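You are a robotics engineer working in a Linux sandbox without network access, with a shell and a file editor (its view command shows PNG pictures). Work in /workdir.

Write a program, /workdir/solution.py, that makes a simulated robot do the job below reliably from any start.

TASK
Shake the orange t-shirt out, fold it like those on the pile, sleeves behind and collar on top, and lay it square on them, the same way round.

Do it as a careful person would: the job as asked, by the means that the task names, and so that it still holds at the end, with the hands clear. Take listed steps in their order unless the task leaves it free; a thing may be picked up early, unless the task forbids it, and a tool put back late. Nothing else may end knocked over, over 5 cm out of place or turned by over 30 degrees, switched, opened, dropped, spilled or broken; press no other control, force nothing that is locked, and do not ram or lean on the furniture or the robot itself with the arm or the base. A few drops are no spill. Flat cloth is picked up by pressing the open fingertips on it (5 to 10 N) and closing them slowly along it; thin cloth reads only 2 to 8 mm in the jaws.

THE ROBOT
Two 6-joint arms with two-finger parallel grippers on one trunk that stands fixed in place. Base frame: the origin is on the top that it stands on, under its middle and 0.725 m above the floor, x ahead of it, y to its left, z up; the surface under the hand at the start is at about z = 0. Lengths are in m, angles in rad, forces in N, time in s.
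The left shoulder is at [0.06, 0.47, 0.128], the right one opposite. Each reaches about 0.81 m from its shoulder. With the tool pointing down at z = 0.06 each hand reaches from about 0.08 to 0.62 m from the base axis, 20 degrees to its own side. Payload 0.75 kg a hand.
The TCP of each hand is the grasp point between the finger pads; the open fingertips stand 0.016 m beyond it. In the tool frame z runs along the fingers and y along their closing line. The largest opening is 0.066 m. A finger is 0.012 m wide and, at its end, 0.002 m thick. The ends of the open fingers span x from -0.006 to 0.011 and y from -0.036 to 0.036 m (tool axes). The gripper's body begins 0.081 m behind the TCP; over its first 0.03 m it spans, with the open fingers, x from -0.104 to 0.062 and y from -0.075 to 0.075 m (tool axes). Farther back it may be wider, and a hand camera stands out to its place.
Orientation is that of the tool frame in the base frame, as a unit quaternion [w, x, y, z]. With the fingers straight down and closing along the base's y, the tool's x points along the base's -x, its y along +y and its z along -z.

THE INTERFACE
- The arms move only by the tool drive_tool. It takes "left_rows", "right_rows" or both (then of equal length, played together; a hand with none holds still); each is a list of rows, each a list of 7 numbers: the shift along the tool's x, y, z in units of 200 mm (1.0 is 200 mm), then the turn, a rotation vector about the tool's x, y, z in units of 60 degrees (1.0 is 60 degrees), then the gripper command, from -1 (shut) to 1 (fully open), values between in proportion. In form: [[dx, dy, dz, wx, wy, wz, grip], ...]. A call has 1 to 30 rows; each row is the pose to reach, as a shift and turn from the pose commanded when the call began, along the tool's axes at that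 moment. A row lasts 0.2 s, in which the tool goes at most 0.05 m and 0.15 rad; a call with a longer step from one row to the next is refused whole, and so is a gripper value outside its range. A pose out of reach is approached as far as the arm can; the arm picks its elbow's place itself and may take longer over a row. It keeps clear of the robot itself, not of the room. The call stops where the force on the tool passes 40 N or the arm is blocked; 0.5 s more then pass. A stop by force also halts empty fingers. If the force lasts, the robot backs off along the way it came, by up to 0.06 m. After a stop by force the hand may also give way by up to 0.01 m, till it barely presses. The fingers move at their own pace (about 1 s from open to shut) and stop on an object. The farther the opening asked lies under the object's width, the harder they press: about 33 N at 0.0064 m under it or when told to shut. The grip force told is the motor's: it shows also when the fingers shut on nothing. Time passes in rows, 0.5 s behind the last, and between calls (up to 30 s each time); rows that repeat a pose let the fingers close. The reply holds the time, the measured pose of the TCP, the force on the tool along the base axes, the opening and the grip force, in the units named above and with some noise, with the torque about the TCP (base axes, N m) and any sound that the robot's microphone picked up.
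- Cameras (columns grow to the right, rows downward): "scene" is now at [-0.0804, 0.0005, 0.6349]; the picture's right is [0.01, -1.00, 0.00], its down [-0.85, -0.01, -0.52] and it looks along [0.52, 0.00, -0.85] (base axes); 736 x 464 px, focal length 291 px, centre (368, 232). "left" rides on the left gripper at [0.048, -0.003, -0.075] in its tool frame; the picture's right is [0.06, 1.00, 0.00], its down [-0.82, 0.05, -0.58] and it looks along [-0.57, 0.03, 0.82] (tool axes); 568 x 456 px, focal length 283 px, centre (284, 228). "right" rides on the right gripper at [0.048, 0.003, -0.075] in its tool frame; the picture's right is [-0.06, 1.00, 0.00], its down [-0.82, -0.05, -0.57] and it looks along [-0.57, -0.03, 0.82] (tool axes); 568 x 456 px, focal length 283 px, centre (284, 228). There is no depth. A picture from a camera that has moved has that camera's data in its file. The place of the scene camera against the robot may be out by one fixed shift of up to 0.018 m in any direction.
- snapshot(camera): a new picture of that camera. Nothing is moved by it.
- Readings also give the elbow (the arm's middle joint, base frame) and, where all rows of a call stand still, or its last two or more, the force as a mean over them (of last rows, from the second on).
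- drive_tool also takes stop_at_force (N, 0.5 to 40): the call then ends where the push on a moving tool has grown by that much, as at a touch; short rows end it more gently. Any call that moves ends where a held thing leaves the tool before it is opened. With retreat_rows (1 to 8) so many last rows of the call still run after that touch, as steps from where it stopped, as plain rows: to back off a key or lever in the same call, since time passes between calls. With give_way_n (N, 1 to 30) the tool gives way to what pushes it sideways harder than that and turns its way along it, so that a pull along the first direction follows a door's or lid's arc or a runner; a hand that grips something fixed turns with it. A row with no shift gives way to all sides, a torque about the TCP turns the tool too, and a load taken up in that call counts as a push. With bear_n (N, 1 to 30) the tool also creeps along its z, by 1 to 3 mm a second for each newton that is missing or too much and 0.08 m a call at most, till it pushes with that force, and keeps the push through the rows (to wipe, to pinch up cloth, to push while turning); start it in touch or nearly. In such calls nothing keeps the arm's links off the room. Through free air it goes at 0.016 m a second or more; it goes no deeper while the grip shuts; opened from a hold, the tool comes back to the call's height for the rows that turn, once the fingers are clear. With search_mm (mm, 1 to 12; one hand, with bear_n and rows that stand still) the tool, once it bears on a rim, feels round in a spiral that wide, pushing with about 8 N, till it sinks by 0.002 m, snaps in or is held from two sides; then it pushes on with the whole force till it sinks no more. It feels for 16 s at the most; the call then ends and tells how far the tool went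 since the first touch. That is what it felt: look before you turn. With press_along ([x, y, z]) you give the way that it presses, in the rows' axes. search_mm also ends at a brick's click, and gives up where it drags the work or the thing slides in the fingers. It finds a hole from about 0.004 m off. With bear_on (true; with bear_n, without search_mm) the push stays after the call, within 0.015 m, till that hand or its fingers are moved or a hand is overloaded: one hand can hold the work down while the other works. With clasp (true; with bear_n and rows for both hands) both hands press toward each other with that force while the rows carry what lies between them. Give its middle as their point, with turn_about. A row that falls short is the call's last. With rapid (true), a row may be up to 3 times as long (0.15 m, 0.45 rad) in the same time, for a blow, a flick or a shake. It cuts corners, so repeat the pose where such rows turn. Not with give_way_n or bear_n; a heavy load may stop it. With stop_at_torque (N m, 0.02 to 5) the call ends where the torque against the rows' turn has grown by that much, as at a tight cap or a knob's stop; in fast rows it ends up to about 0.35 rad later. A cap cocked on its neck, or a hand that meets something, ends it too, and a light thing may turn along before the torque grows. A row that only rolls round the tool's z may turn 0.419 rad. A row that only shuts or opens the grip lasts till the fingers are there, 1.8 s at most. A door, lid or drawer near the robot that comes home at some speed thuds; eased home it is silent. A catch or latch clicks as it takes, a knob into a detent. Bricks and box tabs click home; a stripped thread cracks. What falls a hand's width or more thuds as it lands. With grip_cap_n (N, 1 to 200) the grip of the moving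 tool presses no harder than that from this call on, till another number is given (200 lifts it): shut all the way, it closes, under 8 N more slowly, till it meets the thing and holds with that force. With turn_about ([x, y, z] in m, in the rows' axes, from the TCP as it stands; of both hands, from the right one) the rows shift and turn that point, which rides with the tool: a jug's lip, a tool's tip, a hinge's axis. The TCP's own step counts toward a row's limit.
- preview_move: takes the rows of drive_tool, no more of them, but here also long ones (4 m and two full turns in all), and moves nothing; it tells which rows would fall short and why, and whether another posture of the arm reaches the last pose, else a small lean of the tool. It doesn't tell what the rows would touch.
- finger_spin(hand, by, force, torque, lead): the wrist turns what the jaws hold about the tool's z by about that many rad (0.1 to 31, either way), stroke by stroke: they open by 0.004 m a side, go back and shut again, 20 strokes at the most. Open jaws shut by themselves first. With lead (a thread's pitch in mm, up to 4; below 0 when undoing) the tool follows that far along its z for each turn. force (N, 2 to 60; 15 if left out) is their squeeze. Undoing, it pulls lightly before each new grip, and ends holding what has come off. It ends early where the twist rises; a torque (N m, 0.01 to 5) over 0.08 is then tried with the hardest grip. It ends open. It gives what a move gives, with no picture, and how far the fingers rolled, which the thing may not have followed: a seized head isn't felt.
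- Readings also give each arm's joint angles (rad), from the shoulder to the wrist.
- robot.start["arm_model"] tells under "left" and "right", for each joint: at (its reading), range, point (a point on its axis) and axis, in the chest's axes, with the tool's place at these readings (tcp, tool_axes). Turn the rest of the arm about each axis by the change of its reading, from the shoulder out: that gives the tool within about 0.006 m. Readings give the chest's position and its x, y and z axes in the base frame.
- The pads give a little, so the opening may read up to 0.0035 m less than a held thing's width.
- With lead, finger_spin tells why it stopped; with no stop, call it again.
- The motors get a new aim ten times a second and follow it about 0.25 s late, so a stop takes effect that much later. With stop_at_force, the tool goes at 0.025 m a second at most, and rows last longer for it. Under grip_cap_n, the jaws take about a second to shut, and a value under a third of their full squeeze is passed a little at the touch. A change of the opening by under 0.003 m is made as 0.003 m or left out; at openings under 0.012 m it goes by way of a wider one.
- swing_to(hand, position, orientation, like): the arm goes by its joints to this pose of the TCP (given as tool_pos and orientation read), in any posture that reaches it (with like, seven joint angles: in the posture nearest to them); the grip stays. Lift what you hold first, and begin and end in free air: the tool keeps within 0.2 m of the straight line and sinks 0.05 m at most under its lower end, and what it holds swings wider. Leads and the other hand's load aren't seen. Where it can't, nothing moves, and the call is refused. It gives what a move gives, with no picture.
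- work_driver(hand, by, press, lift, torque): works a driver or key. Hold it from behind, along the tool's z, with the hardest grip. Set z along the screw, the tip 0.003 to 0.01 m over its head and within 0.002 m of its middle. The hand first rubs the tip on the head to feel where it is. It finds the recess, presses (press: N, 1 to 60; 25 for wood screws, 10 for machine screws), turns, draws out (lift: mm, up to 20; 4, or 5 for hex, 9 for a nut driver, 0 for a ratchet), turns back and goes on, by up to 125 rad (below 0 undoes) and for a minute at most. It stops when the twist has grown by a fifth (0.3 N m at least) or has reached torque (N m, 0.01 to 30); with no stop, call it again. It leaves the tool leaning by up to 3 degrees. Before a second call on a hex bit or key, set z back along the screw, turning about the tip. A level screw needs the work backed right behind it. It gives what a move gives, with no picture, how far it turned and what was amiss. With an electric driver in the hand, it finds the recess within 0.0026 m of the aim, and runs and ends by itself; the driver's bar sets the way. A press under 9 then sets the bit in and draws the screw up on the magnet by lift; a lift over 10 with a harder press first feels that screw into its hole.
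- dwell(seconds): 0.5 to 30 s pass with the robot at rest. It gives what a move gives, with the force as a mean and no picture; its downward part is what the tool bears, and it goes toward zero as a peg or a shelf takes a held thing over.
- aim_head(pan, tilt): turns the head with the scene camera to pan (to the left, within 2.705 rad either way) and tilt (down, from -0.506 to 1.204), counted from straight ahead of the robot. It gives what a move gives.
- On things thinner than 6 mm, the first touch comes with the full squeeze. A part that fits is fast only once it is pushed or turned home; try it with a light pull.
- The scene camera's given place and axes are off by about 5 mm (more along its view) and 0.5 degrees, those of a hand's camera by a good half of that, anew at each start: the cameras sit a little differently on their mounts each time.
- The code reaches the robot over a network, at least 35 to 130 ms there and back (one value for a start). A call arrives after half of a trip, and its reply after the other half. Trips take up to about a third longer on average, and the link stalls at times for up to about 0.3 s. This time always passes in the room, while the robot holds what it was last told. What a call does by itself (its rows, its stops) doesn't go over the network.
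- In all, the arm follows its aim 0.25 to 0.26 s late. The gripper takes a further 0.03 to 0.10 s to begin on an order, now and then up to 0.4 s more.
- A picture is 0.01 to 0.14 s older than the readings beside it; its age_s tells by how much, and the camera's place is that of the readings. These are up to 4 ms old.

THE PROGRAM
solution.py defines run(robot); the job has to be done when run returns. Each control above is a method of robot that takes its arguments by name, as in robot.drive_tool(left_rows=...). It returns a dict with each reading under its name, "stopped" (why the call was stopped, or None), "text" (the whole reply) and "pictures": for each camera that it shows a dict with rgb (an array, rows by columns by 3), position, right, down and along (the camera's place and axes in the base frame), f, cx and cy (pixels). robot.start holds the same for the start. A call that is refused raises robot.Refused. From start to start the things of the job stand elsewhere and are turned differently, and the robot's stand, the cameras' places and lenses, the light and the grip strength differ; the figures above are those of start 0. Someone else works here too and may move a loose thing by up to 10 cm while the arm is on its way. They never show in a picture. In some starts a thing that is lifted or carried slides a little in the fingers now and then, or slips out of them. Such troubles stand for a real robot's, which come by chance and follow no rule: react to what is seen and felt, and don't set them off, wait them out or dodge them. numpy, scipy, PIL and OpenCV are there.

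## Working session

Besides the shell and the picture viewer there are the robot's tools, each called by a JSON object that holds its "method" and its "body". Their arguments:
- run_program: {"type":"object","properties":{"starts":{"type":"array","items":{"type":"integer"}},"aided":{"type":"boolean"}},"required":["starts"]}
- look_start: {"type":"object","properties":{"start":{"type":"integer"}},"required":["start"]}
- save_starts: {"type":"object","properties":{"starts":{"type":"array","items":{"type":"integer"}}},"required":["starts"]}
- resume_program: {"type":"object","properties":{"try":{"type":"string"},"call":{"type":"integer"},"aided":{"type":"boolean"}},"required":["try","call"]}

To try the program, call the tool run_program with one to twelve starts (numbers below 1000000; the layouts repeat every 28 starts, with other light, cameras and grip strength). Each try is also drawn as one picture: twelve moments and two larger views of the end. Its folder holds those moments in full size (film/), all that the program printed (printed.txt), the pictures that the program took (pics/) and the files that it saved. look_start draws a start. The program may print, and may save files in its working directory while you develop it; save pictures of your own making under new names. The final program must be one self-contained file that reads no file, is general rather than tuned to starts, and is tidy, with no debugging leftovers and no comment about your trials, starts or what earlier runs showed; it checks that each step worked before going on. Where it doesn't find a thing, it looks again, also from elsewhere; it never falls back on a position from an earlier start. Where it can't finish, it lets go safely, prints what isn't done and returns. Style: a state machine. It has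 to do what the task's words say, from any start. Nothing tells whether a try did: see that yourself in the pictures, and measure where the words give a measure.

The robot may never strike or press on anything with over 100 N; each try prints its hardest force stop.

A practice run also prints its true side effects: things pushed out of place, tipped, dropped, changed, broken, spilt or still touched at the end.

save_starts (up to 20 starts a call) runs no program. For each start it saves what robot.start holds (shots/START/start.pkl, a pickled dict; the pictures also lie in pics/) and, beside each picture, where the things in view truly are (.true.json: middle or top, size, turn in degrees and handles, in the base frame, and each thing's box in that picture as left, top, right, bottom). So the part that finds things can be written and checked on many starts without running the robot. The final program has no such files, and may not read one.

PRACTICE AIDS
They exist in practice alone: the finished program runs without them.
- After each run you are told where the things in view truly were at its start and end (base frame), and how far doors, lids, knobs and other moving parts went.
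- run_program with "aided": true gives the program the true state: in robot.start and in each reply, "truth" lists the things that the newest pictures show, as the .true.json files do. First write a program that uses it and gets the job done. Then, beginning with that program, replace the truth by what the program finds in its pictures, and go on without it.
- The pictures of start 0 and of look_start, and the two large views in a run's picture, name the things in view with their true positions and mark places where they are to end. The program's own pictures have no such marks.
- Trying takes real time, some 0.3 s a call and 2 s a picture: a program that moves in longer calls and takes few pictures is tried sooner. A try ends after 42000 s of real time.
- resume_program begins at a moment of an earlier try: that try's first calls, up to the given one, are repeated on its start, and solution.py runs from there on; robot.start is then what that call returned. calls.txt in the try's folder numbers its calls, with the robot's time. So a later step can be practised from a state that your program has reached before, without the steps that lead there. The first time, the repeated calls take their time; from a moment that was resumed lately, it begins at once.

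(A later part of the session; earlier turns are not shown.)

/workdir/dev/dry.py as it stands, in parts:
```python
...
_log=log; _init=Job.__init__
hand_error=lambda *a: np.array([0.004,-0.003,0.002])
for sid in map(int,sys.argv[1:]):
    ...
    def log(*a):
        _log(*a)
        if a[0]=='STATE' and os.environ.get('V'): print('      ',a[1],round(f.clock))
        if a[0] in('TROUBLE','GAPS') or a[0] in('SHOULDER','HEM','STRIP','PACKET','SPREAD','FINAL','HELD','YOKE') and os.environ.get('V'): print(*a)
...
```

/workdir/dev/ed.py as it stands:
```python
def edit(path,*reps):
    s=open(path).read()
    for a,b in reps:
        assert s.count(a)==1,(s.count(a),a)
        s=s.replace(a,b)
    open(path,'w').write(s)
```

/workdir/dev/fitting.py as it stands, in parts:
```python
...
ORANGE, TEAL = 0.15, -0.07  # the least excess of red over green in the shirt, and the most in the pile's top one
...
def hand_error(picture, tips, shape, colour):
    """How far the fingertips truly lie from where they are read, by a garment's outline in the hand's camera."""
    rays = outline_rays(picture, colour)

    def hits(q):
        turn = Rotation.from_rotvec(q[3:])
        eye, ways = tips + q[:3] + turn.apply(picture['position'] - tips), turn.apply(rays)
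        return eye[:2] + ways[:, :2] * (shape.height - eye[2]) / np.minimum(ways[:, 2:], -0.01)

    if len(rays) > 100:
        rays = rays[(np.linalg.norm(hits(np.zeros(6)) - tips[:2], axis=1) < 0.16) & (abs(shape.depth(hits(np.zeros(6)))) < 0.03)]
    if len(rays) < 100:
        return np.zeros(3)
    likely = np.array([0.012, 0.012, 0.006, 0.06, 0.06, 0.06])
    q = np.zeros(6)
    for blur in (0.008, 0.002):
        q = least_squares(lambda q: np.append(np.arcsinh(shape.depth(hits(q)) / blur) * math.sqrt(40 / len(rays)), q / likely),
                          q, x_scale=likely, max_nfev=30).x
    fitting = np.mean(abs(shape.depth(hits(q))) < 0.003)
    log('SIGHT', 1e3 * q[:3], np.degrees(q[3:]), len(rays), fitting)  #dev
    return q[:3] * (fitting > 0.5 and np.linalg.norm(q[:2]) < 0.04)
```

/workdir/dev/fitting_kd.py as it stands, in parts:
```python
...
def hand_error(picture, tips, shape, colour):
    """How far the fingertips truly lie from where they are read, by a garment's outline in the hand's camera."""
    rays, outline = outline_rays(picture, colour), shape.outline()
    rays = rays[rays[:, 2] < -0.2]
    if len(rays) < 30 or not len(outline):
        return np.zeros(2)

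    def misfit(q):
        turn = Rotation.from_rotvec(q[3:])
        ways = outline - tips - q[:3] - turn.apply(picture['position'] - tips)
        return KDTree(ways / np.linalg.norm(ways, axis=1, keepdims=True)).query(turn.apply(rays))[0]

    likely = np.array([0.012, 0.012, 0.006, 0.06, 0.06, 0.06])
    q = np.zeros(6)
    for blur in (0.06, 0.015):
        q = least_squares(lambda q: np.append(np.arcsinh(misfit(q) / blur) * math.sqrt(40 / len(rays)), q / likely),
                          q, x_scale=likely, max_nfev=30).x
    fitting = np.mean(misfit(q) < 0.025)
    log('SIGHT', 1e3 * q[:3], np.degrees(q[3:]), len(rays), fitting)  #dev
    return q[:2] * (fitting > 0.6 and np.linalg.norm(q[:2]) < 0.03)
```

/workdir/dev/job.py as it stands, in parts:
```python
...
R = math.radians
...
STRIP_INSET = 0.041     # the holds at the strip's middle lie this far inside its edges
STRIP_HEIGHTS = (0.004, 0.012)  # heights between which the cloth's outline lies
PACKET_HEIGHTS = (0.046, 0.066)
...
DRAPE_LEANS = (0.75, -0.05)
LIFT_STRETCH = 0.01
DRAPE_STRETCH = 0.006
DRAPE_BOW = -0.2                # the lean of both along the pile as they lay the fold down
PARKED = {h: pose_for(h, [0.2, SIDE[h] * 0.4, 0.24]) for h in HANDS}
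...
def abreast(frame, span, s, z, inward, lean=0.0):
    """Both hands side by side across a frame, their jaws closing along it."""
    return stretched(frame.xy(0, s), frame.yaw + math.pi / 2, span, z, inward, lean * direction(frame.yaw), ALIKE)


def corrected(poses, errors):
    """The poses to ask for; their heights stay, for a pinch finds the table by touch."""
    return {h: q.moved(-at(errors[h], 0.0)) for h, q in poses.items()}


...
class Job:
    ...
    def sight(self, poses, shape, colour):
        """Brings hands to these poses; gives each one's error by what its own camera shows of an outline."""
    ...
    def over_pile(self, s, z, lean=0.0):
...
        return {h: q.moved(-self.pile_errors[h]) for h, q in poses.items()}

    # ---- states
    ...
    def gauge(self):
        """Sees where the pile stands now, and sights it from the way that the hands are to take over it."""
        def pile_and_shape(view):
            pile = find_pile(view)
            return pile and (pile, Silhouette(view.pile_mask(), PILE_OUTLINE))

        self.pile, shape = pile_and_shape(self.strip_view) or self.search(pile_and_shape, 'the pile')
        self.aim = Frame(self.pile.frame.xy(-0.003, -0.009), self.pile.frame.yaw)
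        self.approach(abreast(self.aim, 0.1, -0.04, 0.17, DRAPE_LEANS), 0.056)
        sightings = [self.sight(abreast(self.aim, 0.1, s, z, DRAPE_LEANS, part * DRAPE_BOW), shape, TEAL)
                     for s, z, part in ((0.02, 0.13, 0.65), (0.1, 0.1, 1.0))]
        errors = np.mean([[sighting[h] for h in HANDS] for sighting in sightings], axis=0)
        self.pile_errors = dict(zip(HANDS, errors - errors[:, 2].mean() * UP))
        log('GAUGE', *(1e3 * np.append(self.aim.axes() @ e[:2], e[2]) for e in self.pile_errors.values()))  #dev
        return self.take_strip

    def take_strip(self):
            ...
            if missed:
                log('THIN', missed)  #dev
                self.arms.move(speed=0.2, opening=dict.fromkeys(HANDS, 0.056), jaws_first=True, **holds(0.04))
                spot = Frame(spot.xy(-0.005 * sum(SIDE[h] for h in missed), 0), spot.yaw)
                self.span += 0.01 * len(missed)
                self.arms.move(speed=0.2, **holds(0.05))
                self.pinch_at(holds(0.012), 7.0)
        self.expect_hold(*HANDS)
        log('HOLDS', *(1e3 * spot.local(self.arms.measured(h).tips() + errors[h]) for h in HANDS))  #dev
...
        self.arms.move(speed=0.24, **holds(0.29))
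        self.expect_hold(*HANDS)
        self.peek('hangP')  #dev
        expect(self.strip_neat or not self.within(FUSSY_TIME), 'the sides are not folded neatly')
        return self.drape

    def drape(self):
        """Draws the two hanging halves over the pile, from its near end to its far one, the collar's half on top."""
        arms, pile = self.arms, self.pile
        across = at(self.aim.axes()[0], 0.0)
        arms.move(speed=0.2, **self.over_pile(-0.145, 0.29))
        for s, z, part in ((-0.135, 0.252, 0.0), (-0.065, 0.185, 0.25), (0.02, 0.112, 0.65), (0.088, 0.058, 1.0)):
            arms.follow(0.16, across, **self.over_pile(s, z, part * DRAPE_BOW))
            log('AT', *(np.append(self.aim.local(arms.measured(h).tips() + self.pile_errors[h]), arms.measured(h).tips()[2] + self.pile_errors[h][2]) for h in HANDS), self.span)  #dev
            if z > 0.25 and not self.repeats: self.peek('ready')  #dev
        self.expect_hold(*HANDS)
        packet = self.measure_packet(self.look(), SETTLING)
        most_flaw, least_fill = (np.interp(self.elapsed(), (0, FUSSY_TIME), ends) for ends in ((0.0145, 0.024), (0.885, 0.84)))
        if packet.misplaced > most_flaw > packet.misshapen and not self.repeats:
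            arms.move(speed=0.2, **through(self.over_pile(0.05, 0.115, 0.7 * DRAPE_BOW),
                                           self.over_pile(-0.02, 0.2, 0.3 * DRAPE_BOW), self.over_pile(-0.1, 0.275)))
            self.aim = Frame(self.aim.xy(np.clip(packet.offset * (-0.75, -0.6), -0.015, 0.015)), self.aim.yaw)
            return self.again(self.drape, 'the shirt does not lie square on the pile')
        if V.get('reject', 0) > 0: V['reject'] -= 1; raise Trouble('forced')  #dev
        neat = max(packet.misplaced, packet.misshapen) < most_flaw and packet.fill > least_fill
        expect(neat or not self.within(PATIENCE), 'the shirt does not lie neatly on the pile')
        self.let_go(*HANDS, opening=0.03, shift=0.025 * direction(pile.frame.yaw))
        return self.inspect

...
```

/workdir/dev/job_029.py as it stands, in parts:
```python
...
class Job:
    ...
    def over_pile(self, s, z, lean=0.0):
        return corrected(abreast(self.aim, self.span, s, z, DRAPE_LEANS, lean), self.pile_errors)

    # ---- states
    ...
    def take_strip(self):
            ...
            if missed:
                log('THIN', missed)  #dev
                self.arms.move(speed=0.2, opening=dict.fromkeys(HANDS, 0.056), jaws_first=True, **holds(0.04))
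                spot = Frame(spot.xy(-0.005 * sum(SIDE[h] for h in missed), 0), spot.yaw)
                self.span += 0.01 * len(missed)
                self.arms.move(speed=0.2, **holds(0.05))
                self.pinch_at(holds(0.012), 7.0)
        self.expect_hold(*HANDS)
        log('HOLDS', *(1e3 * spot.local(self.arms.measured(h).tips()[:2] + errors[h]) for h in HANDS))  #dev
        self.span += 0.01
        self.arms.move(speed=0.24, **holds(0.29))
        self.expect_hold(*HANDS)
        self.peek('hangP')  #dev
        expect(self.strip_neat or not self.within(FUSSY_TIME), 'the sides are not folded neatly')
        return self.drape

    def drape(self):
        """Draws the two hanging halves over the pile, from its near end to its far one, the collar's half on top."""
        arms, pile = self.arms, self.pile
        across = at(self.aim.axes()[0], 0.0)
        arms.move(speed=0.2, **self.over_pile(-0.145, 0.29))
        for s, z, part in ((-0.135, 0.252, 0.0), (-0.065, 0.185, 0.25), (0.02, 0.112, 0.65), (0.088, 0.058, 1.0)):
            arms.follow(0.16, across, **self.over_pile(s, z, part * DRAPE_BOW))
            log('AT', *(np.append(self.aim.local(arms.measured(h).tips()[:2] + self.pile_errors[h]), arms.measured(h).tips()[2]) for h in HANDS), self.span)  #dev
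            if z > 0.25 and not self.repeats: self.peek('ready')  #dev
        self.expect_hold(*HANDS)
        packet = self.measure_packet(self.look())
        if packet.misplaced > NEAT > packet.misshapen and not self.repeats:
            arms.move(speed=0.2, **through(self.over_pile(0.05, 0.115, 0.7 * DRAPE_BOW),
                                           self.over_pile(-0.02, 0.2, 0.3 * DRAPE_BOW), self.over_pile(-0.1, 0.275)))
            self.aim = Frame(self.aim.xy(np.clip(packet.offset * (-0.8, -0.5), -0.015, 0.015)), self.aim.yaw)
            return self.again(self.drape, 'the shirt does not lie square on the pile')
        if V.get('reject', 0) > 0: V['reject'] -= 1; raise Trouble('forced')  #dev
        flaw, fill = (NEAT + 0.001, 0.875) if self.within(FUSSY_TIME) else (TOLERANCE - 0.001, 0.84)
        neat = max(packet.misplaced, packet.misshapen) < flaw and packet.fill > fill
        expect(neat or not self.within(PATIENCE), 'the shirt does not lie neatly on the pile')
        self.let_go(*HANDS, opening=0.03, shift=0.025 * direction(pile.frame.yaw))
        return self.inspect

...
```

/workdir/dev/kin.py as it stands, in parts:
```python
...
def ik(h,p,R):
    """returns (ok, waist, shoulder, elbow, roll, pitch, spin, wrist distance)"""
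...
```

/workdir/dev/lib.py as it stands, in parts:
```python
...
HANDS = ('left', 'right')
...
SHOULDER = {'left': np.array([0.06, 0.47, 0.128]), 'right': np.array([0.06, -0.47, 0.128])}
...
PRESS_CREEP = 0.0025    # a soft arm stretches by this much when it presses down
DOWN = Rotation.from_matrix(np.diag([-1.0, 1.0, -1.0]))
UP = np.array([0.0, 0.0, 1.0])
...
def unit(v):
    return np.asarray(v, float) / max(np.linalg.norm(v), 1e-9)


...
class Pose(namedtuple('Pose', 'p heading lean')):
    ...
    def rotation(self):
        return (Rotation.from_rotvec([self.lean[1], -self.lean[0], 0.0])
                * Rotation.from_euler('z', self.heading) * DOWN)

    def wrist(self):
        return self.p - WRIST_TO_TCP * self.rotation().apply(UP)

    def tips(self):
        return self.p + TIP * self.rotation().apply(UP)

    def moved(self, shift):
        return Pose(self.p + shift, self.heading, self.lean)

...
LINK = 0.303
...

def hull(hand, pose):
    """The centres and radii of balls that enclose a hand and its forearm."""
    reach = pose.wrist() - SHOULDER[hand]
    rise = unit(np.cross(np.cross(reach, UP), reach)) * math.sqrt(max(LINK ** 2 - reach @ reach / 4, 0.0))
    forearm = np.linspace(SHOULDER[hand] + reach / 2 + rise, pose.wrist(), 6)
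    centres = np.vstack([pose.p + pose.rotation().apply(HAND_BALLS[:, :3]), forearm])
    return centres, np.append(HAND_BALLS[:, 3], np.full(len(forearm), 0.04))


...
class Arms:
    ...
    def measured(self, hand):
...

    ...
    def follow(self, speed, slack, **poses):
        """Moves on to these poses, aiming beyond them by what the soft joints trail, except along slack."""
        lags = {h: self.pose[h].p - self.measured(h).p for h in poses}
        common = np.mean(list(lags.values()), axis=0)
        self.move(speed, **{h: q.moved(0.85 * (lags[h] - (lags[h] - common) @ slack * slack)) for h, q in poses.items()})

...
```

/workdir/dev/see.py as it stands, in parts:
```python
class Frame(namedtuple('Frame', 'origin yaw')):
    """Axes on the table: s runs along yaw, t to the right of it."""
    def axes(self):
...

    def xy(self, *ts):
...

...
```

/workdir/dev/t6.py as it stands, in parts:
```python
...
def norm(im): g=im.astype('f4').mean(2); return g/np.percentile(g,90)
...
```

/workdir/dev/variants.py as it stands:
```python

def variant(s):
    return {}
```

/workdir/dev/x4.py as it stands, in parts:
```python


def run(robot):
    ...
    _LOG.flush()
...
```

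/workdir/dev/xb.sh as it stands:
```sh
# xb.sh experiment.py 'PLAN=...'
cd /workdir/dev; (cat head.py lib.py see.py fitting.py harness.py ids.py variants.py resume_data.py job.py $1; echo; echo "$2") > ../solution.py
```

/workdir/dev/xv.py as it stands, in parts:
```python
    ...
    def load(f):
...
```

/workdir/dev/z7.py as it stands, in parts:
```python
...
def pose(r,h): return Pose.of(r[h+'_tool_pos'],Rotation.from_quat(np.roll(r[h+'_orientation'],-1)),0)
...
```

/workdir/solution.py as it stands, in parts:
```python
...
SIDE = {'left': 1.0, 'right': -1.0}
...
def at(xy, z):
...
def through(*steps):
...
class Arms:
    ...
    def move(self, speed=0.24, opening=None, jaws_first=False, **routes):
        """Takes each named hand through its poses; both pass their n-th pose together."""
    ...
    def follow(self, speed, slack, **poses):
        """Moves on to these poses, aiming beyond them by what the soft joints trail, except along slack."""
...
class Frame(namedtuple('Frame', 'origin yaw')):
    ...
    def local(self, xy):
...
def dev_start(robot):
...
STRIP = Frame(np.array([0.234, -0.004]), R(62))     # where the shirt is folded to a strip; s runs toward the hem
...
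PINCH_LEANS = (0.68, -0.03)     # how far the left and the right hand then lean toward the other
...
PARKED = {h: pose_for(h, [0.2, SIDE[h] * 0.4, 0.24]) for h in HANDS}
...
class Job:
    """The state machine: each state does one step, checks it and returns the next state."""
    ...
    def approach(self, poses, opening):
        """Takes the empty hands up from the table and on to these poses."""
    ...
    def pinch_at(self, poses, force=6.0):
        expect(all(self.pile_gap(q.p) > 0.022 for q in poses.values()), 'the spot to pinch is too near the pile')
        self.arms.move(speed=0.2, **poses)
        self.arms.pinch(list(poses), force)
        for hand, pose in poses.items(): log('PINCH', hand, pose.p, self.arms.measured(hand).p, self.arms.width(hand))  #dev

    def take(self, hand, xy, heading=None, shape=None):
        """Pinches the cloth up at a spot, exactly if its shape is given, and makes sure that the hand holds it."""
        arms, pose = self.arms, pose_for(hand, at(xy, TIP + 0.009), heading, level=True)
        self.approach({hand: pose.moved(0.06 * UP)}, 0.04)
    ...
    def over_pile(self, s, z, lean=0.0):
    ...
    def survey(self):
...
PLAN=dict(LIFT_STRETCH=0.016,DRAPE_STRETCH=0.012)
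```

```bash
cd /workdir/dev; python3 - <<'E'
from ed import edit
edit('fitting.py',("return np.zeros(3)","return np.zeros(2)"),("return q[:3] * (fitting","return q[:2] * (fitting"))
edit('job.py',
('''    """The poses to ask for; their heights stay, for a pinch finds the table by touch."""
''',''),
("""        poses = abreast(self.aim, self.span + DRAPE_STRETCH, s, z, DRAPE_LEANS, lean)
        return {h: q.moved(-self.pile_errors[h]) for h, q in poses.items()}
""","""        return corrected(abreast(self.aim, self.span, s, z, DRAPE_LEANS, lean), self.pile_errors)
"""),
("LIFT_STRETCH = 0.01\nDRAPE_STRETCH = 0.006\n",""),
("STRIP_HEIGHTS = ","STRIP_STRETCH = 0.013   # and part by this much as they rise, which pulls the fold straight\nSTRIP_HEIGHTS = "),
("self.span += LIFT_STRETCH   # the hands part as they rise, which pulls the fold straight","self.span += STRIP_STRETCH"),
("sights it from the way that the hands are to take over it.","sights it from where the hands are to let go."),
("Frame(self.pile.frame.xy(-0.003, -0.009), self.pile.frame.yaw)","Frame(self.pile.frame.xy(0, -0.009), self.pile.frame.yaw + R(2))"),
("""        sightings = [self.sight(abreast(self.aim, 0.1, s, z, DRAPE_LEANS, part * DRAPE_BOW), shape, TEAL)
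                     for s, z, part in ((0.02, 0.13, 0.65), (0.1, 0.1, 1.0))]
        errors = np.mean([[sighting[h] for h in HANDS] for sighting in sightings], axis=0)
        self.pile_errors = dict(zip(HANDS, errors - errors[:, 2].mean() * UP))
        log('GAUGE', *(1e3 * np.append(self.aim.axes() @ e[:2], e[2]) for e in self.pile_errors.values()))  #dev
""","""        errors = self.sight(abreast(self.aim, 0.1, 0.1, 0.1, DRAPE_LEANS, DRAPE_BOW), shape, TEAL)
        log('GAUGE', *(1e3 * self.aim.axes() @ e for e in errors.values()))  #dev
        across, along = self.aim.axes()     # only the right hand looks down steeply enough to tell its place across the pile
        self.pile_errors = {h: (errors['right'] @ across) * across + (errors[h] @ along) * along for h in HANDS}
"""),
("self.arms.measured(h).tips() + errors[h])","self.arms.measured(h).tips()[:2] + errors[h])"),
("arms.measured(h).tips() + self.pile_errors[h]), arms.measured(h).tips()[2] + self.pile_errors[h][2])","arms.measured(h).tips()[:2] + self.pile_errors[h]), arms.measured(h).tips()[2])"))
edit('dry.py',("np.array([0.004,-0.003,0.002])","np.array([0.004,-0.003])"))
E
sh build.sh; python3 dry.py 0 1; sh xb.sh x4.py 'PLAN={}'
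```

```text
===== 0
  call 61 {'right pitchmax': 0.04} {'left': [0.26, 0.2, 0.38], 'right': [0.08, -0.13, 0.38]}
  call 75 {'hands': 0.023} {'left': [0.19, 0.03, 0.09], 'right': [0.27, -0.01, 0.09]}
  call 76 {'hands': 0.023} {'left': [0.19, 0.03, 0.03], 'right': [0.27, -0.01, 0.03]}
  call 77 {'hands': 0.025} {'left': [0.19, 0.03, 0.02], 'right': [0.27, -0.02, 0.02]}
The shirt is shaken out, folded and laid on the pile.
       end 109
===== 1
  call 4 {'right wall': 0.009} {'left': [0.15, 0.13, 0.13], 'right': [0.2, -0.4, 0.24]}
  call 61 {'right pitchmax': 0.04} {'left': [0.26, 0.2, 0.38], 'right': [0.08, -0.13, 0.39]}
  call 75 {'hands': 0.023} {'left': [0.19, 0.03, 0.09], 'right': [0.27, -0.01, 0.09]}
  call 76 {'hands': 0.023} {'left': [0.19, 0.03, 0.03], 'right': [0.27, -0.01, 0.03]}
  call 77 {'hands': 0.025} {'left': [0.19, 0.03, 0.02], 'right': [0.27, -0.02, 0.02]}
The shirt is shaken out, folded and laid on the pile.
       end 109
```

{"method": "resume_program", "body": {"try": "030_start158", "call": 60}}

```text
start 158: the program ran to its end; ended at 146 s after 23 calls; force stops 0; side effects: none; picture: runs/035_start158/film.png
truly, at the start (base frame, m): orange t-shirt middle [0.226, 0.144, 0.03], its own corners (two of the hem, then the upper outer ends) [[0.257, 0.164, 0.002], [0.297, 0.122, 0.002], [0.279, 0.159, 0.023], [0.206, 0.117, 0.001]], the middle of its top edge [0.256, 0.078, 0.003], 21% lying open
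truly, at the end (base frame, m): orange t-shirt middle [0.468, -0.128, 0.055], its own corners (two of the hem, then the upper outer ends) [[0.444, -0.217, 0.046], [0.376, -0.147, 0.052], [0.461, -0.192, 0.063], [0.406, -0.138, 0.057]], the middle of its top edge [0.389, -0.205, 0.036], 28% lying open; folded teal t-shirt middle [0.48, -0.131, 0.031], turned 136.0 degrees
The shirt is shaken out, folded and laid on the pile.
SID 158 {}
GAUGE [-10.15   -0.288] [11.303  4.085]
ERRORS [13.324  8.885] [1.12  4.957]
HOLDS [-38.45   -2.048] [36.049  1.555]
AT [-0.048 -0.136  0.251] [ 0.045 -0.138  0.26 ] 0.093
AT [-0.048 -0.062  0.188] [ 0.046 -0.066  0.179] 0.093
AT [-0.047  0.02   0.101] [0.043 0.021 0.108] 0.093
AT [-0.045  0.076  0.068] [0.045 0.082 0.059] 0.093
PACKET [-0.004 -0.008 -0.007 -0.009] neck -0.008 flaws 0.009 0.004 fill 0.915 0
PACKET [-0.006 -0.01  -0.011 -0.007] neck -0.013 flaws 0.011 0.004 fill 0.907 0
CREASE 0.12
```

{"method": "resume_program", "body": {"try": "030_start155", "call": 68}}

```text
start 155: the program ran to its end; ended at 188 s after 30 calls; force stops 0; side effects: none; picture: runs/036_start155/film.png
truly, at the start (base frame, m): orange t-shirt middle [0.151, 0.098, 0.03], its own corners (two of the hem, then the upper outer ends) [[0.187, 0.105, 0.002], [0.208, 0.051, 0.002], [0.205, 0.092, 0.023], [0.121, 0.08, 0.001]], the middle of its top edge [0.154, 0.026, 0.003], 21% lying open
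truly, at the end (base frame, m): orange t-shirt middle [0.475, -0.119, 0.054], its own corners (two of the hem, then the upper outer ends) [[0.428, -0.234, 0.049], [0.357, -0.145, 0.048], [0.46, -0.177, 0.062], [0.463, -0.174, 0.047]], the middle of its top edge [0.411, -0.201, 0.044], 28% lying open; folded teal t-shirt middle [0.48, -0.131, 0.031], turned 136.0 degrees
drape: the shirt does not lie square on the pile; once more
The shirt is shaken out, folded and laid on the pile.
SID 155 {}
GAUGE [ 3.035 -2.698] [6.107 1.599]
ERRORS [ 2.61  -6.007] [14.833  8.118]
HOLDS [-39.976   0.484] [45.64  -0.817]
AT [-0.048 -0.137  0.25 ] [ 0.046 -0.136  0.259] 0.102
AT [-0.05  -0.061  0.184] [ 0.05  -0.069  0.181] 0.102
AT [-0.048  0.017  0.098] [0.051 0.018 0.11 ] 0.102
AT [-0.053  0.087  0.058] [0.049 0.087 0.062] 0.102
PACKET [ 0.009  0.021  0.008 -0.009] neck 0.039 flaws 0.031 0.024 fill 0.872 0
AT [-0.051 -0.135  0.27 ] [ 0.044 -0.136  0.253] 0.102
AT [-0.046 -0.069  0.192] [ 0.051 -0.069  0.185] 0.102
AT [-0.046  0.016  0.101] [0.048 0.018 0.11 ] 0.102
AT [-0.044  0.088  0.072] [0.051 0.087 0.06 ] 0.102
PACKET [-0.017 -0.003  0.009  0.001] neck -0.0 flaws 0.017 0.014 fill 0.915 0
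PACKET [-0.019 -0.004  0.006 -0.003] neck -0.004 flaws 0.019 0.015 fill 0.918 0
CREASE 1.2
```

{"method": "resume_program", "body": {"try": "030_start153", "call": 65}}

```text
start 153: the program ran to its end; ended at 164 s after 23 calls; force stops 0; side effects: none; picture: runs/037_start153/film.png
truly, at the start (base frame, m): orange t-shirt middle [0.141, 0.257, 0.03], its own corners (two of the hem, then the upper outer ends) [[0.171, 0.278, 0.002], [0.211, 0.236, 0.002], [0.193, 0.273, 0.023], [0.12, 0.23, 0.001]], the middle of its top edge [0.171, 0.192, 0.003], 21% lying open
truly, at the end (base frame, m): orange t-shirt middle [0.486, -0.062, 0.055], its own corners (two of the hem, then the upper outer ends) [[0.452, -0.161, 0.048], [0.374, -0.091, 0.048], [0.491, -0.134, 0.067], [0.451, -0.074, 0.049]], the middle of its top edge [0.417, -0.146, 0.043], 27% lying open
The shirt is shaken out, folded and laid on the pile.
SID 153 {}
GAUGE [10.578 -1.065] [1.726 6.805]
ERRORS [  5.633 -10.023] [ 3.704 14.758]
HOLDS [-36.115   0.19 ] [41.886 -0.297]
AT [-0.049 -0.138  0.251] [ 0.046 -0.134  0.257] 0.095
AT [-0.045 -0.064  0.172] [ 0.05  -0.069  0.179] 0.095
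AT [-0.049  0.021  0.112] [0.05  0.018 0.111] 0.095
AT [-0.051  0.087  0.072] [0.049 0.085 0.057] 0.095
PACKET [0.01  0.022 0.005 0.008] neck 0.029 flaws 0.023 0.013 fill 0.878 0
PACKET [ 0.008  0.02   0.002 -0.002] neck 0.024 flaws 0.02 0.012 fill 0.898 0
CREASE 2.44
```

```bash
cd /workdir/dev; K=2 python3 xv.py 030_start158,030_start155,030_start153,035,036,037 6; tail -5 ../solution.py; ls ../runs | tail -8
```

```text
        state = job.step(state)
    _LOG.flush()
    print(''.join(l for l in open('log.txt') if l.startswith(('SID','GAUGE','ERRORS','HOLDS','PACKET','THIN','AT','CREASE'))))

PLAN={}
030_start162
030_start163
032_start158
033_start155
034_start153
035_start158
036_start155
037_start153
```

View /workdir/dev/o.png

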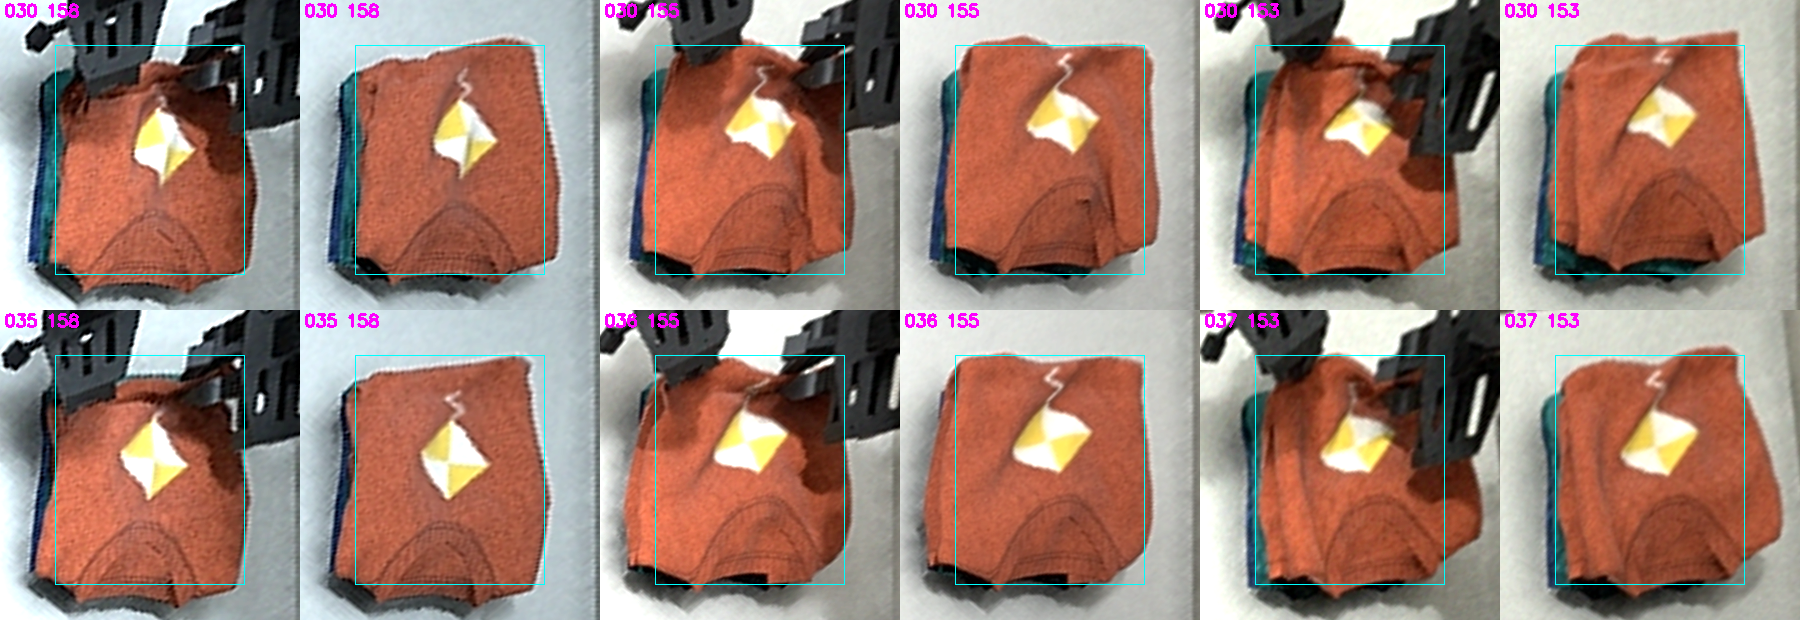

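```bash
cd /workdir/dev; cat > x5.py <<'E'


def run(robot):
    robot = dev_start(robot)
    job = self = Job(robot); robot.arms = arms = job.arms
    self.survey()
    arms.move(speed=0.55, **PARKED)
    self.aim = Frame(self.pile.frame.xy(0, -0.009), self.pile.frame.yaw + R(2)); self.span = 0.095
    self.pile_errors = dict.fromkeys(HANDS, np.zeros(2)); across = at(self.aim.axes()[0], 0.0)
    def show(s, z):
        T = [np.append(self.aim.local(arms.measured(h).tips()[:2]), arms.measured(h).tips()[2]) - (-SIDE[h] * self.span / 2, s, z) for h in HANDS]
        print('  %.3f %.3f' % (s, z), *[(1e3 * t).round().astype(int).tolist() for t in T], 'R-L', (1e3 * (T[1] - T[0])).round().astype(int).tolist())
    for name, (top, path) in PLAN.items():
        self.approach(abreast(STRIP, 0.095, 0.0, 0.2, PINCH_LEANS), 0.01)
        arms.move(speed=0.24, **abreast(STRIP, 0.095, 0.0, 0.29, PINCH_LEANS))
        for k in range(2):
            print(name, k)
            arms.move(speed=0.2, **self.over_pile(*top)); show(*top)
            for s, z, part in path:
                arms.follow(0.16, across, **self.over_pile(s, z, part * DRAPE_BOW)); show(s, z)
            arms.move(speed=0.2, **through(self.over_pile(0.05, 0.115, 0.7 * DRAPE_BOW),
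                                           self.over_pile(-0.02, 0.2, 0.3 * DRAPE_BOW), self.over_pile(-0.1, 0.275)))
E
sh xb.sh x5.py 'PLAN=dict(fine=((-0.17,0.305),[(-0.155,0.28,0),(-0.135,0.252,0),(-0.112,0.23,.08),(-0.089,0.207,.17),(-0.065,0.185,.25),(-0.037,0.161,.38),(-0.008,0.136,.52),(0.02,0.112,.65),(0.054,0.085,.83),(0.088,0.06,1)]))'; python3 -m py_compile ../solution.py
```

```text
(no output)
```

{"method": "run_program", "body": {"starts": [153,158], "aided": true}}

```text
start 153: the program ran to its end; ended at 32 s after 29 calls; force stops 0; side effects: none; picture: runs/038_start153/film.png
truly, at the start (base frame, m): orange t-shirt middle [0.141, 0.257, 0.03], its own corners (two of the hem, then the upper outer ends) [[0.171, 0.278, 0.002], [0.211, 0.236, 0.002], [0.193, 0.273, 0.023], [0.12, 0.23, 0.001]], the middle of its top edge [0.171, 0.192, 0.003], 21% lying open
truly, at the end (base frame, m): orange t-shirt middle [0.141, 0.257, 0.03], its own corners (two of the hem, then the upper outer ends) [[0.171, 0.278, 0.002], [0.211, 0.236, 0.002], [0.193, 0.273, 0.023], [0.12, 0.23, 0.001]], the middle of its top edge [0.171, 0.192, 0.003], 21% lying open; folded teal t-shirt middle [0.48, -0.06, 0.031], turned 136.0 degrees; folded blue t-shirt middle [0.484, -0.061, 0.01], turned 134.0 degrees
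fine 0
  -0.170 0.305 [-1, 1, -12] [-2, 2, -6] R-L [0, 1, 6]
  -0.155 0.280 [0, -1, -1] [0, -1, 7] R-L [1, 0, 8]
  -0.135 0.252 [1, 0, 6] [3, 0, 1] R-L [2, 0, -5]
  -0.112 0.230 [0, 2, -3] [1, -2, -5] R-L [0, -4, -1]
  -0.089 0.207 [2, 1, -16] [-1, -2, -1] R-L [-2, -4, 15]
  -0.065 0.185 [1, -1, -3] [1, 0, -1] R-L [0, 1, 3]
  -0.037 0.161 [-1, 1, -1] [0, 0, 1] R-L [1, -1, 3]
  -0.008 0.136 [-1, 1, -3] [1, -1, -1] R-L [2, -2, 1]
  0.020 0.112 [0, 1, 2] [2, 1, 2] R-L [2, 0, 1]
  0.054 0.085 [-1, 0, 11] [1, -2, 0] R-L [2, -2, -11]
  0.088 0.060 [0, 0, 1] [1, -3, -6] R-L [2, -2, -6]
fine 1
  -0.170 0.305 [-2, -1, -8] [-1, 6, -6] R-L [1, 7, 2]
  -0.155 0.280 [0, 1, -4] [0, -2, 3] R-L [0, -3, 7]
  -0.135 0.252 [1, 0, 2] [2, -2, 5] R-L [0, -2, 3]
  -0.112 0.230 [0, 2, -2] [2, -2, -4] R-L [2, -4, -2]
  -0.089 0.207 [1, 1, -14] [0, 0, -2] R-L [-1, 0, 13]
  -0.065 0.185 [1, 1, -3] [0, -1, -1] R-L [-1, -2, 3]
  -0.037 0.161 [0, -1, -2] [1, 1, 3] R-L [1, 2, 5]
  -0.008 0.136 [-1, 2, -2] [1, -2, -1] R-L [2, -4, 1]
  0.020 0.112 [-1, 0, 1] [1, 0, 2] R-L [2, 0, 1]
  0.054 0.085 [-2, 1, 11] [1, -2, -5] R-L [3, -3, -16]
  0.088 0.060 [0, 1, 2] [2, -3, -4] R-L [2, -4, -6]

start 158: the program ran to its end; ended at 33 s after 29 calls; force stops 0; side effects: none; picture: runs/038_start158/film.png
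truly, at the start (base frame, m): orange t-shirt middle [0.226, 0.144, 0.03], its own corners (two of the hem, then the upper outer ends) [[0.257, 0.164, 0.002], [0.297, 0.122, 0.002], [0.279, 0.159, 0.023], [0.206, 0.117, 0.001]], the middle of its top edge [0.256, 0.078, 0.003], 21% lying open
truly, at the end (base frame, m): orange t-shirt middle [0.226, 0.144, 0.03], its own corners (two of the hem, then the upper outer ends) [[0.257, 0.164, 0.002], [0.297, 0.122, 0.002], [0.279, 0.159, 0.023], [0.206, 0.117, 0.001]], the middle of its top edge [0.256, 0.078, 0.003], 21% lying open; folded teal t-shirt middle [0.48, -0.131, 0.031], turned 136.0 degrees; folded blue t-shirt middle [0.484, -0.132, 0.01], turned 134.0 degrees
fine 0
  -0.170 0.305 [-1, -2, -17] [-1, 5, -6] R-L [0, 7, 11]
  -0.155 0.280 [0, -2, -3] [1, -4, 6] R-L [0, -2, 10]
  -0.135 0.252 [0, 2, 0] [3, -2, 1] R-L [3, -3, 1]
  -0.112 0.230 [-1, 0, -14] [1, -2, -6] R-L [2, -2, 8]
  -0.089 0.207 [-3, 3, 6] [1, -1, -1] R-L [3, -4, -7]
  -0.065 0.185 [0, 1, 3] [1, 0, -1] R-L [2, -1, -4]
  -0.037 0.161 [-1, 1, -1] [0, 0, 0] R-L [1, 0, 0]
  -0.008 0.136 [-1, 1, -21] [1, 0, 0] R-L [2, -1, 21]
  0.020 0.112 [0, 1, -3] [3, -2, -1] R-L [3, -3, 2]
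  0.054 0.085 [-2, 0, -1] [3, 0, 3] R-L [5, 0, 4]
  0.088 0.060 [-2, 2, 6] [2, -1, -2] R-L [4, -3, -7]
fine 1
  -0.170 0.305 [-3, 4, 9] [1, 6, -3] R-L [5, 3, -13]
  -0.155 0.280 [-4, -3, 15] [3, -3, 1] R-L [7, 1, -14]
  -0.135 0.252 [-2, 2, -8] [2, -3, 4] R-L [4, -5, 12]
  -0.112 0.230 [-1, 1, -2] [3, -3, -5] R-L [3, -4, -3]
  -0.089 0.207 [-2, 2, -2] [0, -1, 0] R-L [2, -3, 1]
  -0.065 0.185 [-1, 1, 2] [2, -1, 0] R-L [3, -2, -2]
  -0.037 0.161 [-2, 2, 1] [1, 1, -1] R-L [3, -1, -2]
  -0.008 0.136 [-1, 1, -18] [0, -1, 0] R-L [1, -2, 18]
  0.020 0.112 [-1, 1, -4] [3, 0, -1] R-L [4, -1, 3]
  0.054 0.085 [-3, 2, -2] [1, 0, 2] R-L [4, -1, 4]
  0.088 0.060 [-2, -1, 9] [3, -3, -4] R-L [5, -2, -14]
```

```bash
cd /workdir/dev; cat kin.py; cat > v9.py <<'E'
import numpy as np,math
from kin import ik
S={'log':lambda *a:None}; exec(''.join(open(f).read() for f in('lib.py','see.py','fitting.py','job.py')),S); globals().update(S)
np.set_printoptions(precision=1,suppress=True,linewidth=200)
for py in(-.06,-.13):
    aim=Frame(Frame(np.array([.481,py]),R(45)).xy(0,-.009),R(47)); print(py)
    for s,z,part in [(-.17,.305,0),(-0.155,0.28,0),(-0.135,0.252,0),(-0.112,0.23,.08),(-0.089,0.207,.17),(-0.065,0.185,.25),(-0.037,0.161,.38),(-0.008,0.136,.52),(0.02,0.112,.65),(0.054,0.085,.83),(0.088,0.06,1)]:
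        P=abreast(aim,.095,s,z,DRAPE_LEANS,part*DRAPE_BOW)
        print('%6.3f %.3f'%(s,z),*[f"{h} d{ik(h,P[h].p,P[h].rotation())['d']:.3f} {np.degrees(ik(h,P[h].p,P[h].rotation())['q'])} lean {np.linalg.norm(P[h].lean):.2f}" for h in HANDS])
E
python3 v9.py; python3 - <<'E'
import pickle,numpy as np
np.set_printoptions(precision=1,suppress=True,linewidth=200)
import os; print(os.listdir('/workdir/runs/038_start158'))
rec=pickle.load(open('/workdir/runs/038_start158/rec.pkl','rb')); print(len(rec))
E
```

```text
import numpy as np
from scipy.spatial.transform import Rotation as Rot
SH={'left':np.array([.06,.47,.128]),'right':np.array([.06,-.47,.128])}
def ik(h,p,R):
    """returns (ok, waist, shoulder, elbow, roll, pitch, spin, wrist distance)"""
    M=R.as_matrix(); w=np.array(p)-0.2*M[:,2]-SH[h]
    yaw=np.arctan2(w[1],w[0]); r=np.hypot(w[0],w[1]); d=np.hypot(r,w[2])
    a,b=0.306,0.3
    if d>a+b: return dict(ok=False,d=round(d,3))
    up=np.arctan2(w[2],r)+np.arccos((a*a+d*d-b*b)/(2*a*d))
    e=np.array([a*np.cos(up),a*np.sin(up)]); fo=np.arctan2(w[2]-e[1],r-e[0])
    sh=np.arctan2(.3,.06)-up; el=(up-fo)+0.197
    F=(Rot.from_euler('z',yaw)*Rot.from_euler('y',-fo)).as_matrix()
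    T=F.T@np.c_[M[:,2],M[:,1],-M[:,0]]
    r1,pi,r2=Rot.from_matrix(T).as_euler('XYX')
    if abs(r1)>np.pi/2: r1-=np.sign(r1)*np.pi; pi=-pi; r2-=np.sign(r2)*np.pi
    return dict(ok=bool(-1.81<sh<1.22 and -1.83<pi<2.19),d=round(d,3),q=np.round([yaw,sh,el,r1,pi,r2],2),elbow_z=round(e[1]+.128,2))
if __name__=='__main__':
    exec(open('/workdir/dev/base0.py').read())
    print(ik('left',[0.151,0.1288,0.1975],q2R([-0.001, 0.496, 0.868, 0.01])))
    print(ik('right',[0.3781, -0.2041, 0.1774],q2R([-0.005, -0.377, 0.926, -0.007])))
    for p,t in [([.25,.05,.66],90),([.25,.1,.68],90),([.25,.1,.6],70),([.25,.1,.5],50),([.25,-.1,.15],90),([.25,-.1,.1],60),([.25,-.1,.02],0),([.25,-.15,.02],20),([.25,-.2,.02],35),([.48,-.13,.06],35),([.55,-.0,.06],35)]:
        yaw=np.degrees(np.arctan2(p[1]-.47,p[0]-.06))
        print(p,t,ik('left',p,tool(yaw,t)))
-0.06
-0.170 0.305 left d0.579 [-73.3  32.1  45.8  27.5  47.  -39. ] lean 1.05 right d0.570 [ 37.8  15.5  51.   -2.9 112.9  79.6] lean 0.05
-0.155 0.280 left d0.579 [-72.2  33.2  45.8  25.2  51.6 -35.5] lean 0.96 right d0.564 [ 38.4  16.6  53.9  -2.9 108.9  80.2] lean 0.05
-0.135 0.252 left d0.578 [-70.5  34.4  46.4  22.3  55.  -32.7] lean 0.86 right d0.562 [ 39.   19.5  55.   -2.9 104.3  80.8] lean 0.05
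-0.112 0.230 left d0.578 [-67.6  35.   45.8  18.3  58.4 -28.6] lean 0.77 right d0.571 [ 39.   25.2  50.4  -2.9 104.3  81.4] lean 0.05
-0.089 0.207 left d0.564 [-64.7  32.7  54.4  16.6  52.7 -26.9] lean 0.75 right d0.577 [ 39.5  30.4  47.   -3.4 103.1  81.9] lean 0.05
-0.065 0.185 left d0.546 [-61.9  30.4  62.5  14.3  45.8 -25.2] lean 0.75 right d0.579 [40.1 33.2 45.8 -3.4 98.5 82.5] lean 0.07
-0.037 0.161 left d0.528 [-58.4  28.6  69.9  10.3  39.  -21.2] lean 0.75 right d0.578 [40.7 36.1 46.4 -3.4 91.1 83.1] lean 0.13
-0.008 0.136 left d0.512 [-54.4  28.1  76.2   4.6  32.7 -14.3] lean 0.76 right d0.579 [40.7 39.5 45.8 -4.  84.2 83.7] lean 0.19
 0.020 0.112 left d0.499 [-50.4  28.1  80.2  -3.4  28.1  -5.7] lean 0.76 right d0.576 [41.3 41.3 47.6 -4.  75.6 84.8] lean 0.28
 0.054 0.085 left d0.489 [-45.8  29.8  83.7 -16.6  24.1   9.7] lean 0.77 right d0.577 [41.8 45.3 46.4 -4.6 66.5 85.9] lean 0.39
 0.088 0.060 left d0.483 [-40.7  31.5  85.4 -32.1  22.9  27.5] lean 0.78 right d0.578 [41.8 49.3 46.4 -5.7 55.6 87.1] lean 0.51
-0.13
-0.170 0.305 left d0.579 [-74.5  40.7  45.3  55.   22.9 -68.8] lean 1.41 right d0.542 [ 29.8   6.3  64.2  -2.9 108.9  71.6] lean 0.05
-0.155 0.280 left d0.579 [-73.3  40.7  45.8  44.7  27.5 -57.9] lean 1.30 right d0.535 [ 30.4   7.4  67.6  -2.9 104.3  72.2] lean 0.05
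-0.135 0.252 left d0.580 [-72.2  41.3  45.3  35.5  33.8 -47.6] lean 1.17 right d0.531 [30.9 10.3 69.3 -2.9 99.7 73.3] lean 0.05
-0.112 0.230 left d0.577 [-69.9  40.7  47.   29.2  36.1 -41.8] lean 1.07 right d0.537 [32.1 14.9 66.5 -2.9 98.5 74.5] lean 0.05
-0.089 0.207 left d0.579 [-68.2  41.3  45.8  22.9  41.8 -35. ] lean 0.96 right d0.545 [32.7 20.6 63.  -3.4 98.  75.6] lean 0.06
-0.065 0.185 left d0.580 [-65.3  42.4  45.3  17.8  45.3 -29.2] lean 0.87 right d0.557 [33.8 26.4 57.9 -3.4 98.  76.2] lean 0.07
-0.037 0.161 left d0.576 [-62.5  42.4  47.   12.6  46.4 -24.6] lean 0.79 right d0.575 [ 34.4  35.   48.1  -4.  100.3  76.8] lean 0.09
-0.008 0.136 left d0.567 [-59.   41.3  52.1   8.   43.5 -19.5] lean 0.76 right d0.580 [35.5 39.5 45.3 -4.  96.3 77.9] lean 0.07
 0.020 0.112 left d0.553 [-55.6  40.1  59.6   2.9  36.7 -14.3] lean 0.76 right d0.578 [36.1 41.3 46.4 -4.6 87.7 79.1] lean 0.11
 0.054 0.085 left d0.540 [-51.   40.1  65.3  -5.7  30.9  -4. ] lean 0.77 right d0.578 [36.7 44.7 45.8 -5.2 79.1 80.2] lean 0.21
 0.088 0.060 left d0.531 [-46.4  40.7  68.8 -17.2  27.5   8.6] lean 0.78 right d0.577 [37.8 47.6 47.  -5.7 68.2 81.9] lean 0.33
['log.txt', 'film', 'calls.txt', 'solution.py', 'rec.pkl', 'printed.txt', 'pics', 'film.png']
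2
```

```bash
cd /workdir/dev; python3 - <<'E'
from ed import edit
edit('lib.py',
('''def hull(hand, pose):
    """The centres and radii of balls that enclose a hand and its forearm."""
    reach = pose.wrist() - SHOULDER[hand]
    rise = unit(np.cross(np.cross(reach, UP), reach)) * math.sqrt(max(LINK ** 2 - reach @ reach / 4, 0.0))
    forearm = np.linspace(SHOULDER[hand] + reach / 2 + rise, pose.wrist(), 6)
''','''def elbow(hand, pose):
    reach = pose.wrist() - SHOULDER[hand]
    rise = unit(np.cross(np.cross(reach, UP), reach)) * math.sqrt(max(LINK ** 2 - reach @ reach / 4, 0.0))
    return SHOULDER[hand] + reach / 2 + rise


def hull(hand, pose):
    """The centres and radii of balls that enclose a hand and its forearm."""
    forearm = np.linspace(elbow(hand, pose), pose.wrist(), 6)
'''),
('''        common = np.mean(list(lags.values()), axis=0)
''','''        for hand, pose in poses.items():
            rising = elbow(hand, pose)[2] > elbow(hand, self.measured(hand))[2]
            lags[hand][2] = max(lags[hand][2], RISING_LAG) if rising else min(lags[hand][2], SINKING_LAG)
        common = np.mean(list(lags.values()), axis=0)
'''),
("DOWN = Rotation","RISING_LAG, SINKING_LAG = 0.015, -0.003     # by its shoulder's friction, a hand stays this far below its aim\nDOWN = Rotation"))
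edit('x5.py',("'R-L', (1e3 * (T[1] - T[0])).round().astype(int).tolist())","'R-L', (1e3 * (T[1] - T[0])).round().astype(int).tolist(), 'lag', [round(1e3 * (arms.pose[h].p - arms.measured(h).p)[2]) for h in HANDS])"))
E
sh xb.sh x5.py 'PLAN=dict(mid=((-0.16,0.295),[(-0.15,0.275,0),(-0.135,0.252,0),(-0.1,0.219,.12),(-0.065,0.185,.25),(-0.022,0.148,.45),(0.02,0.112,.65),(0.054,0.085,.83),(0.088,0.06,1)]))'; python3 -m py_compile ../solution.py
```

```text
(no output)
```

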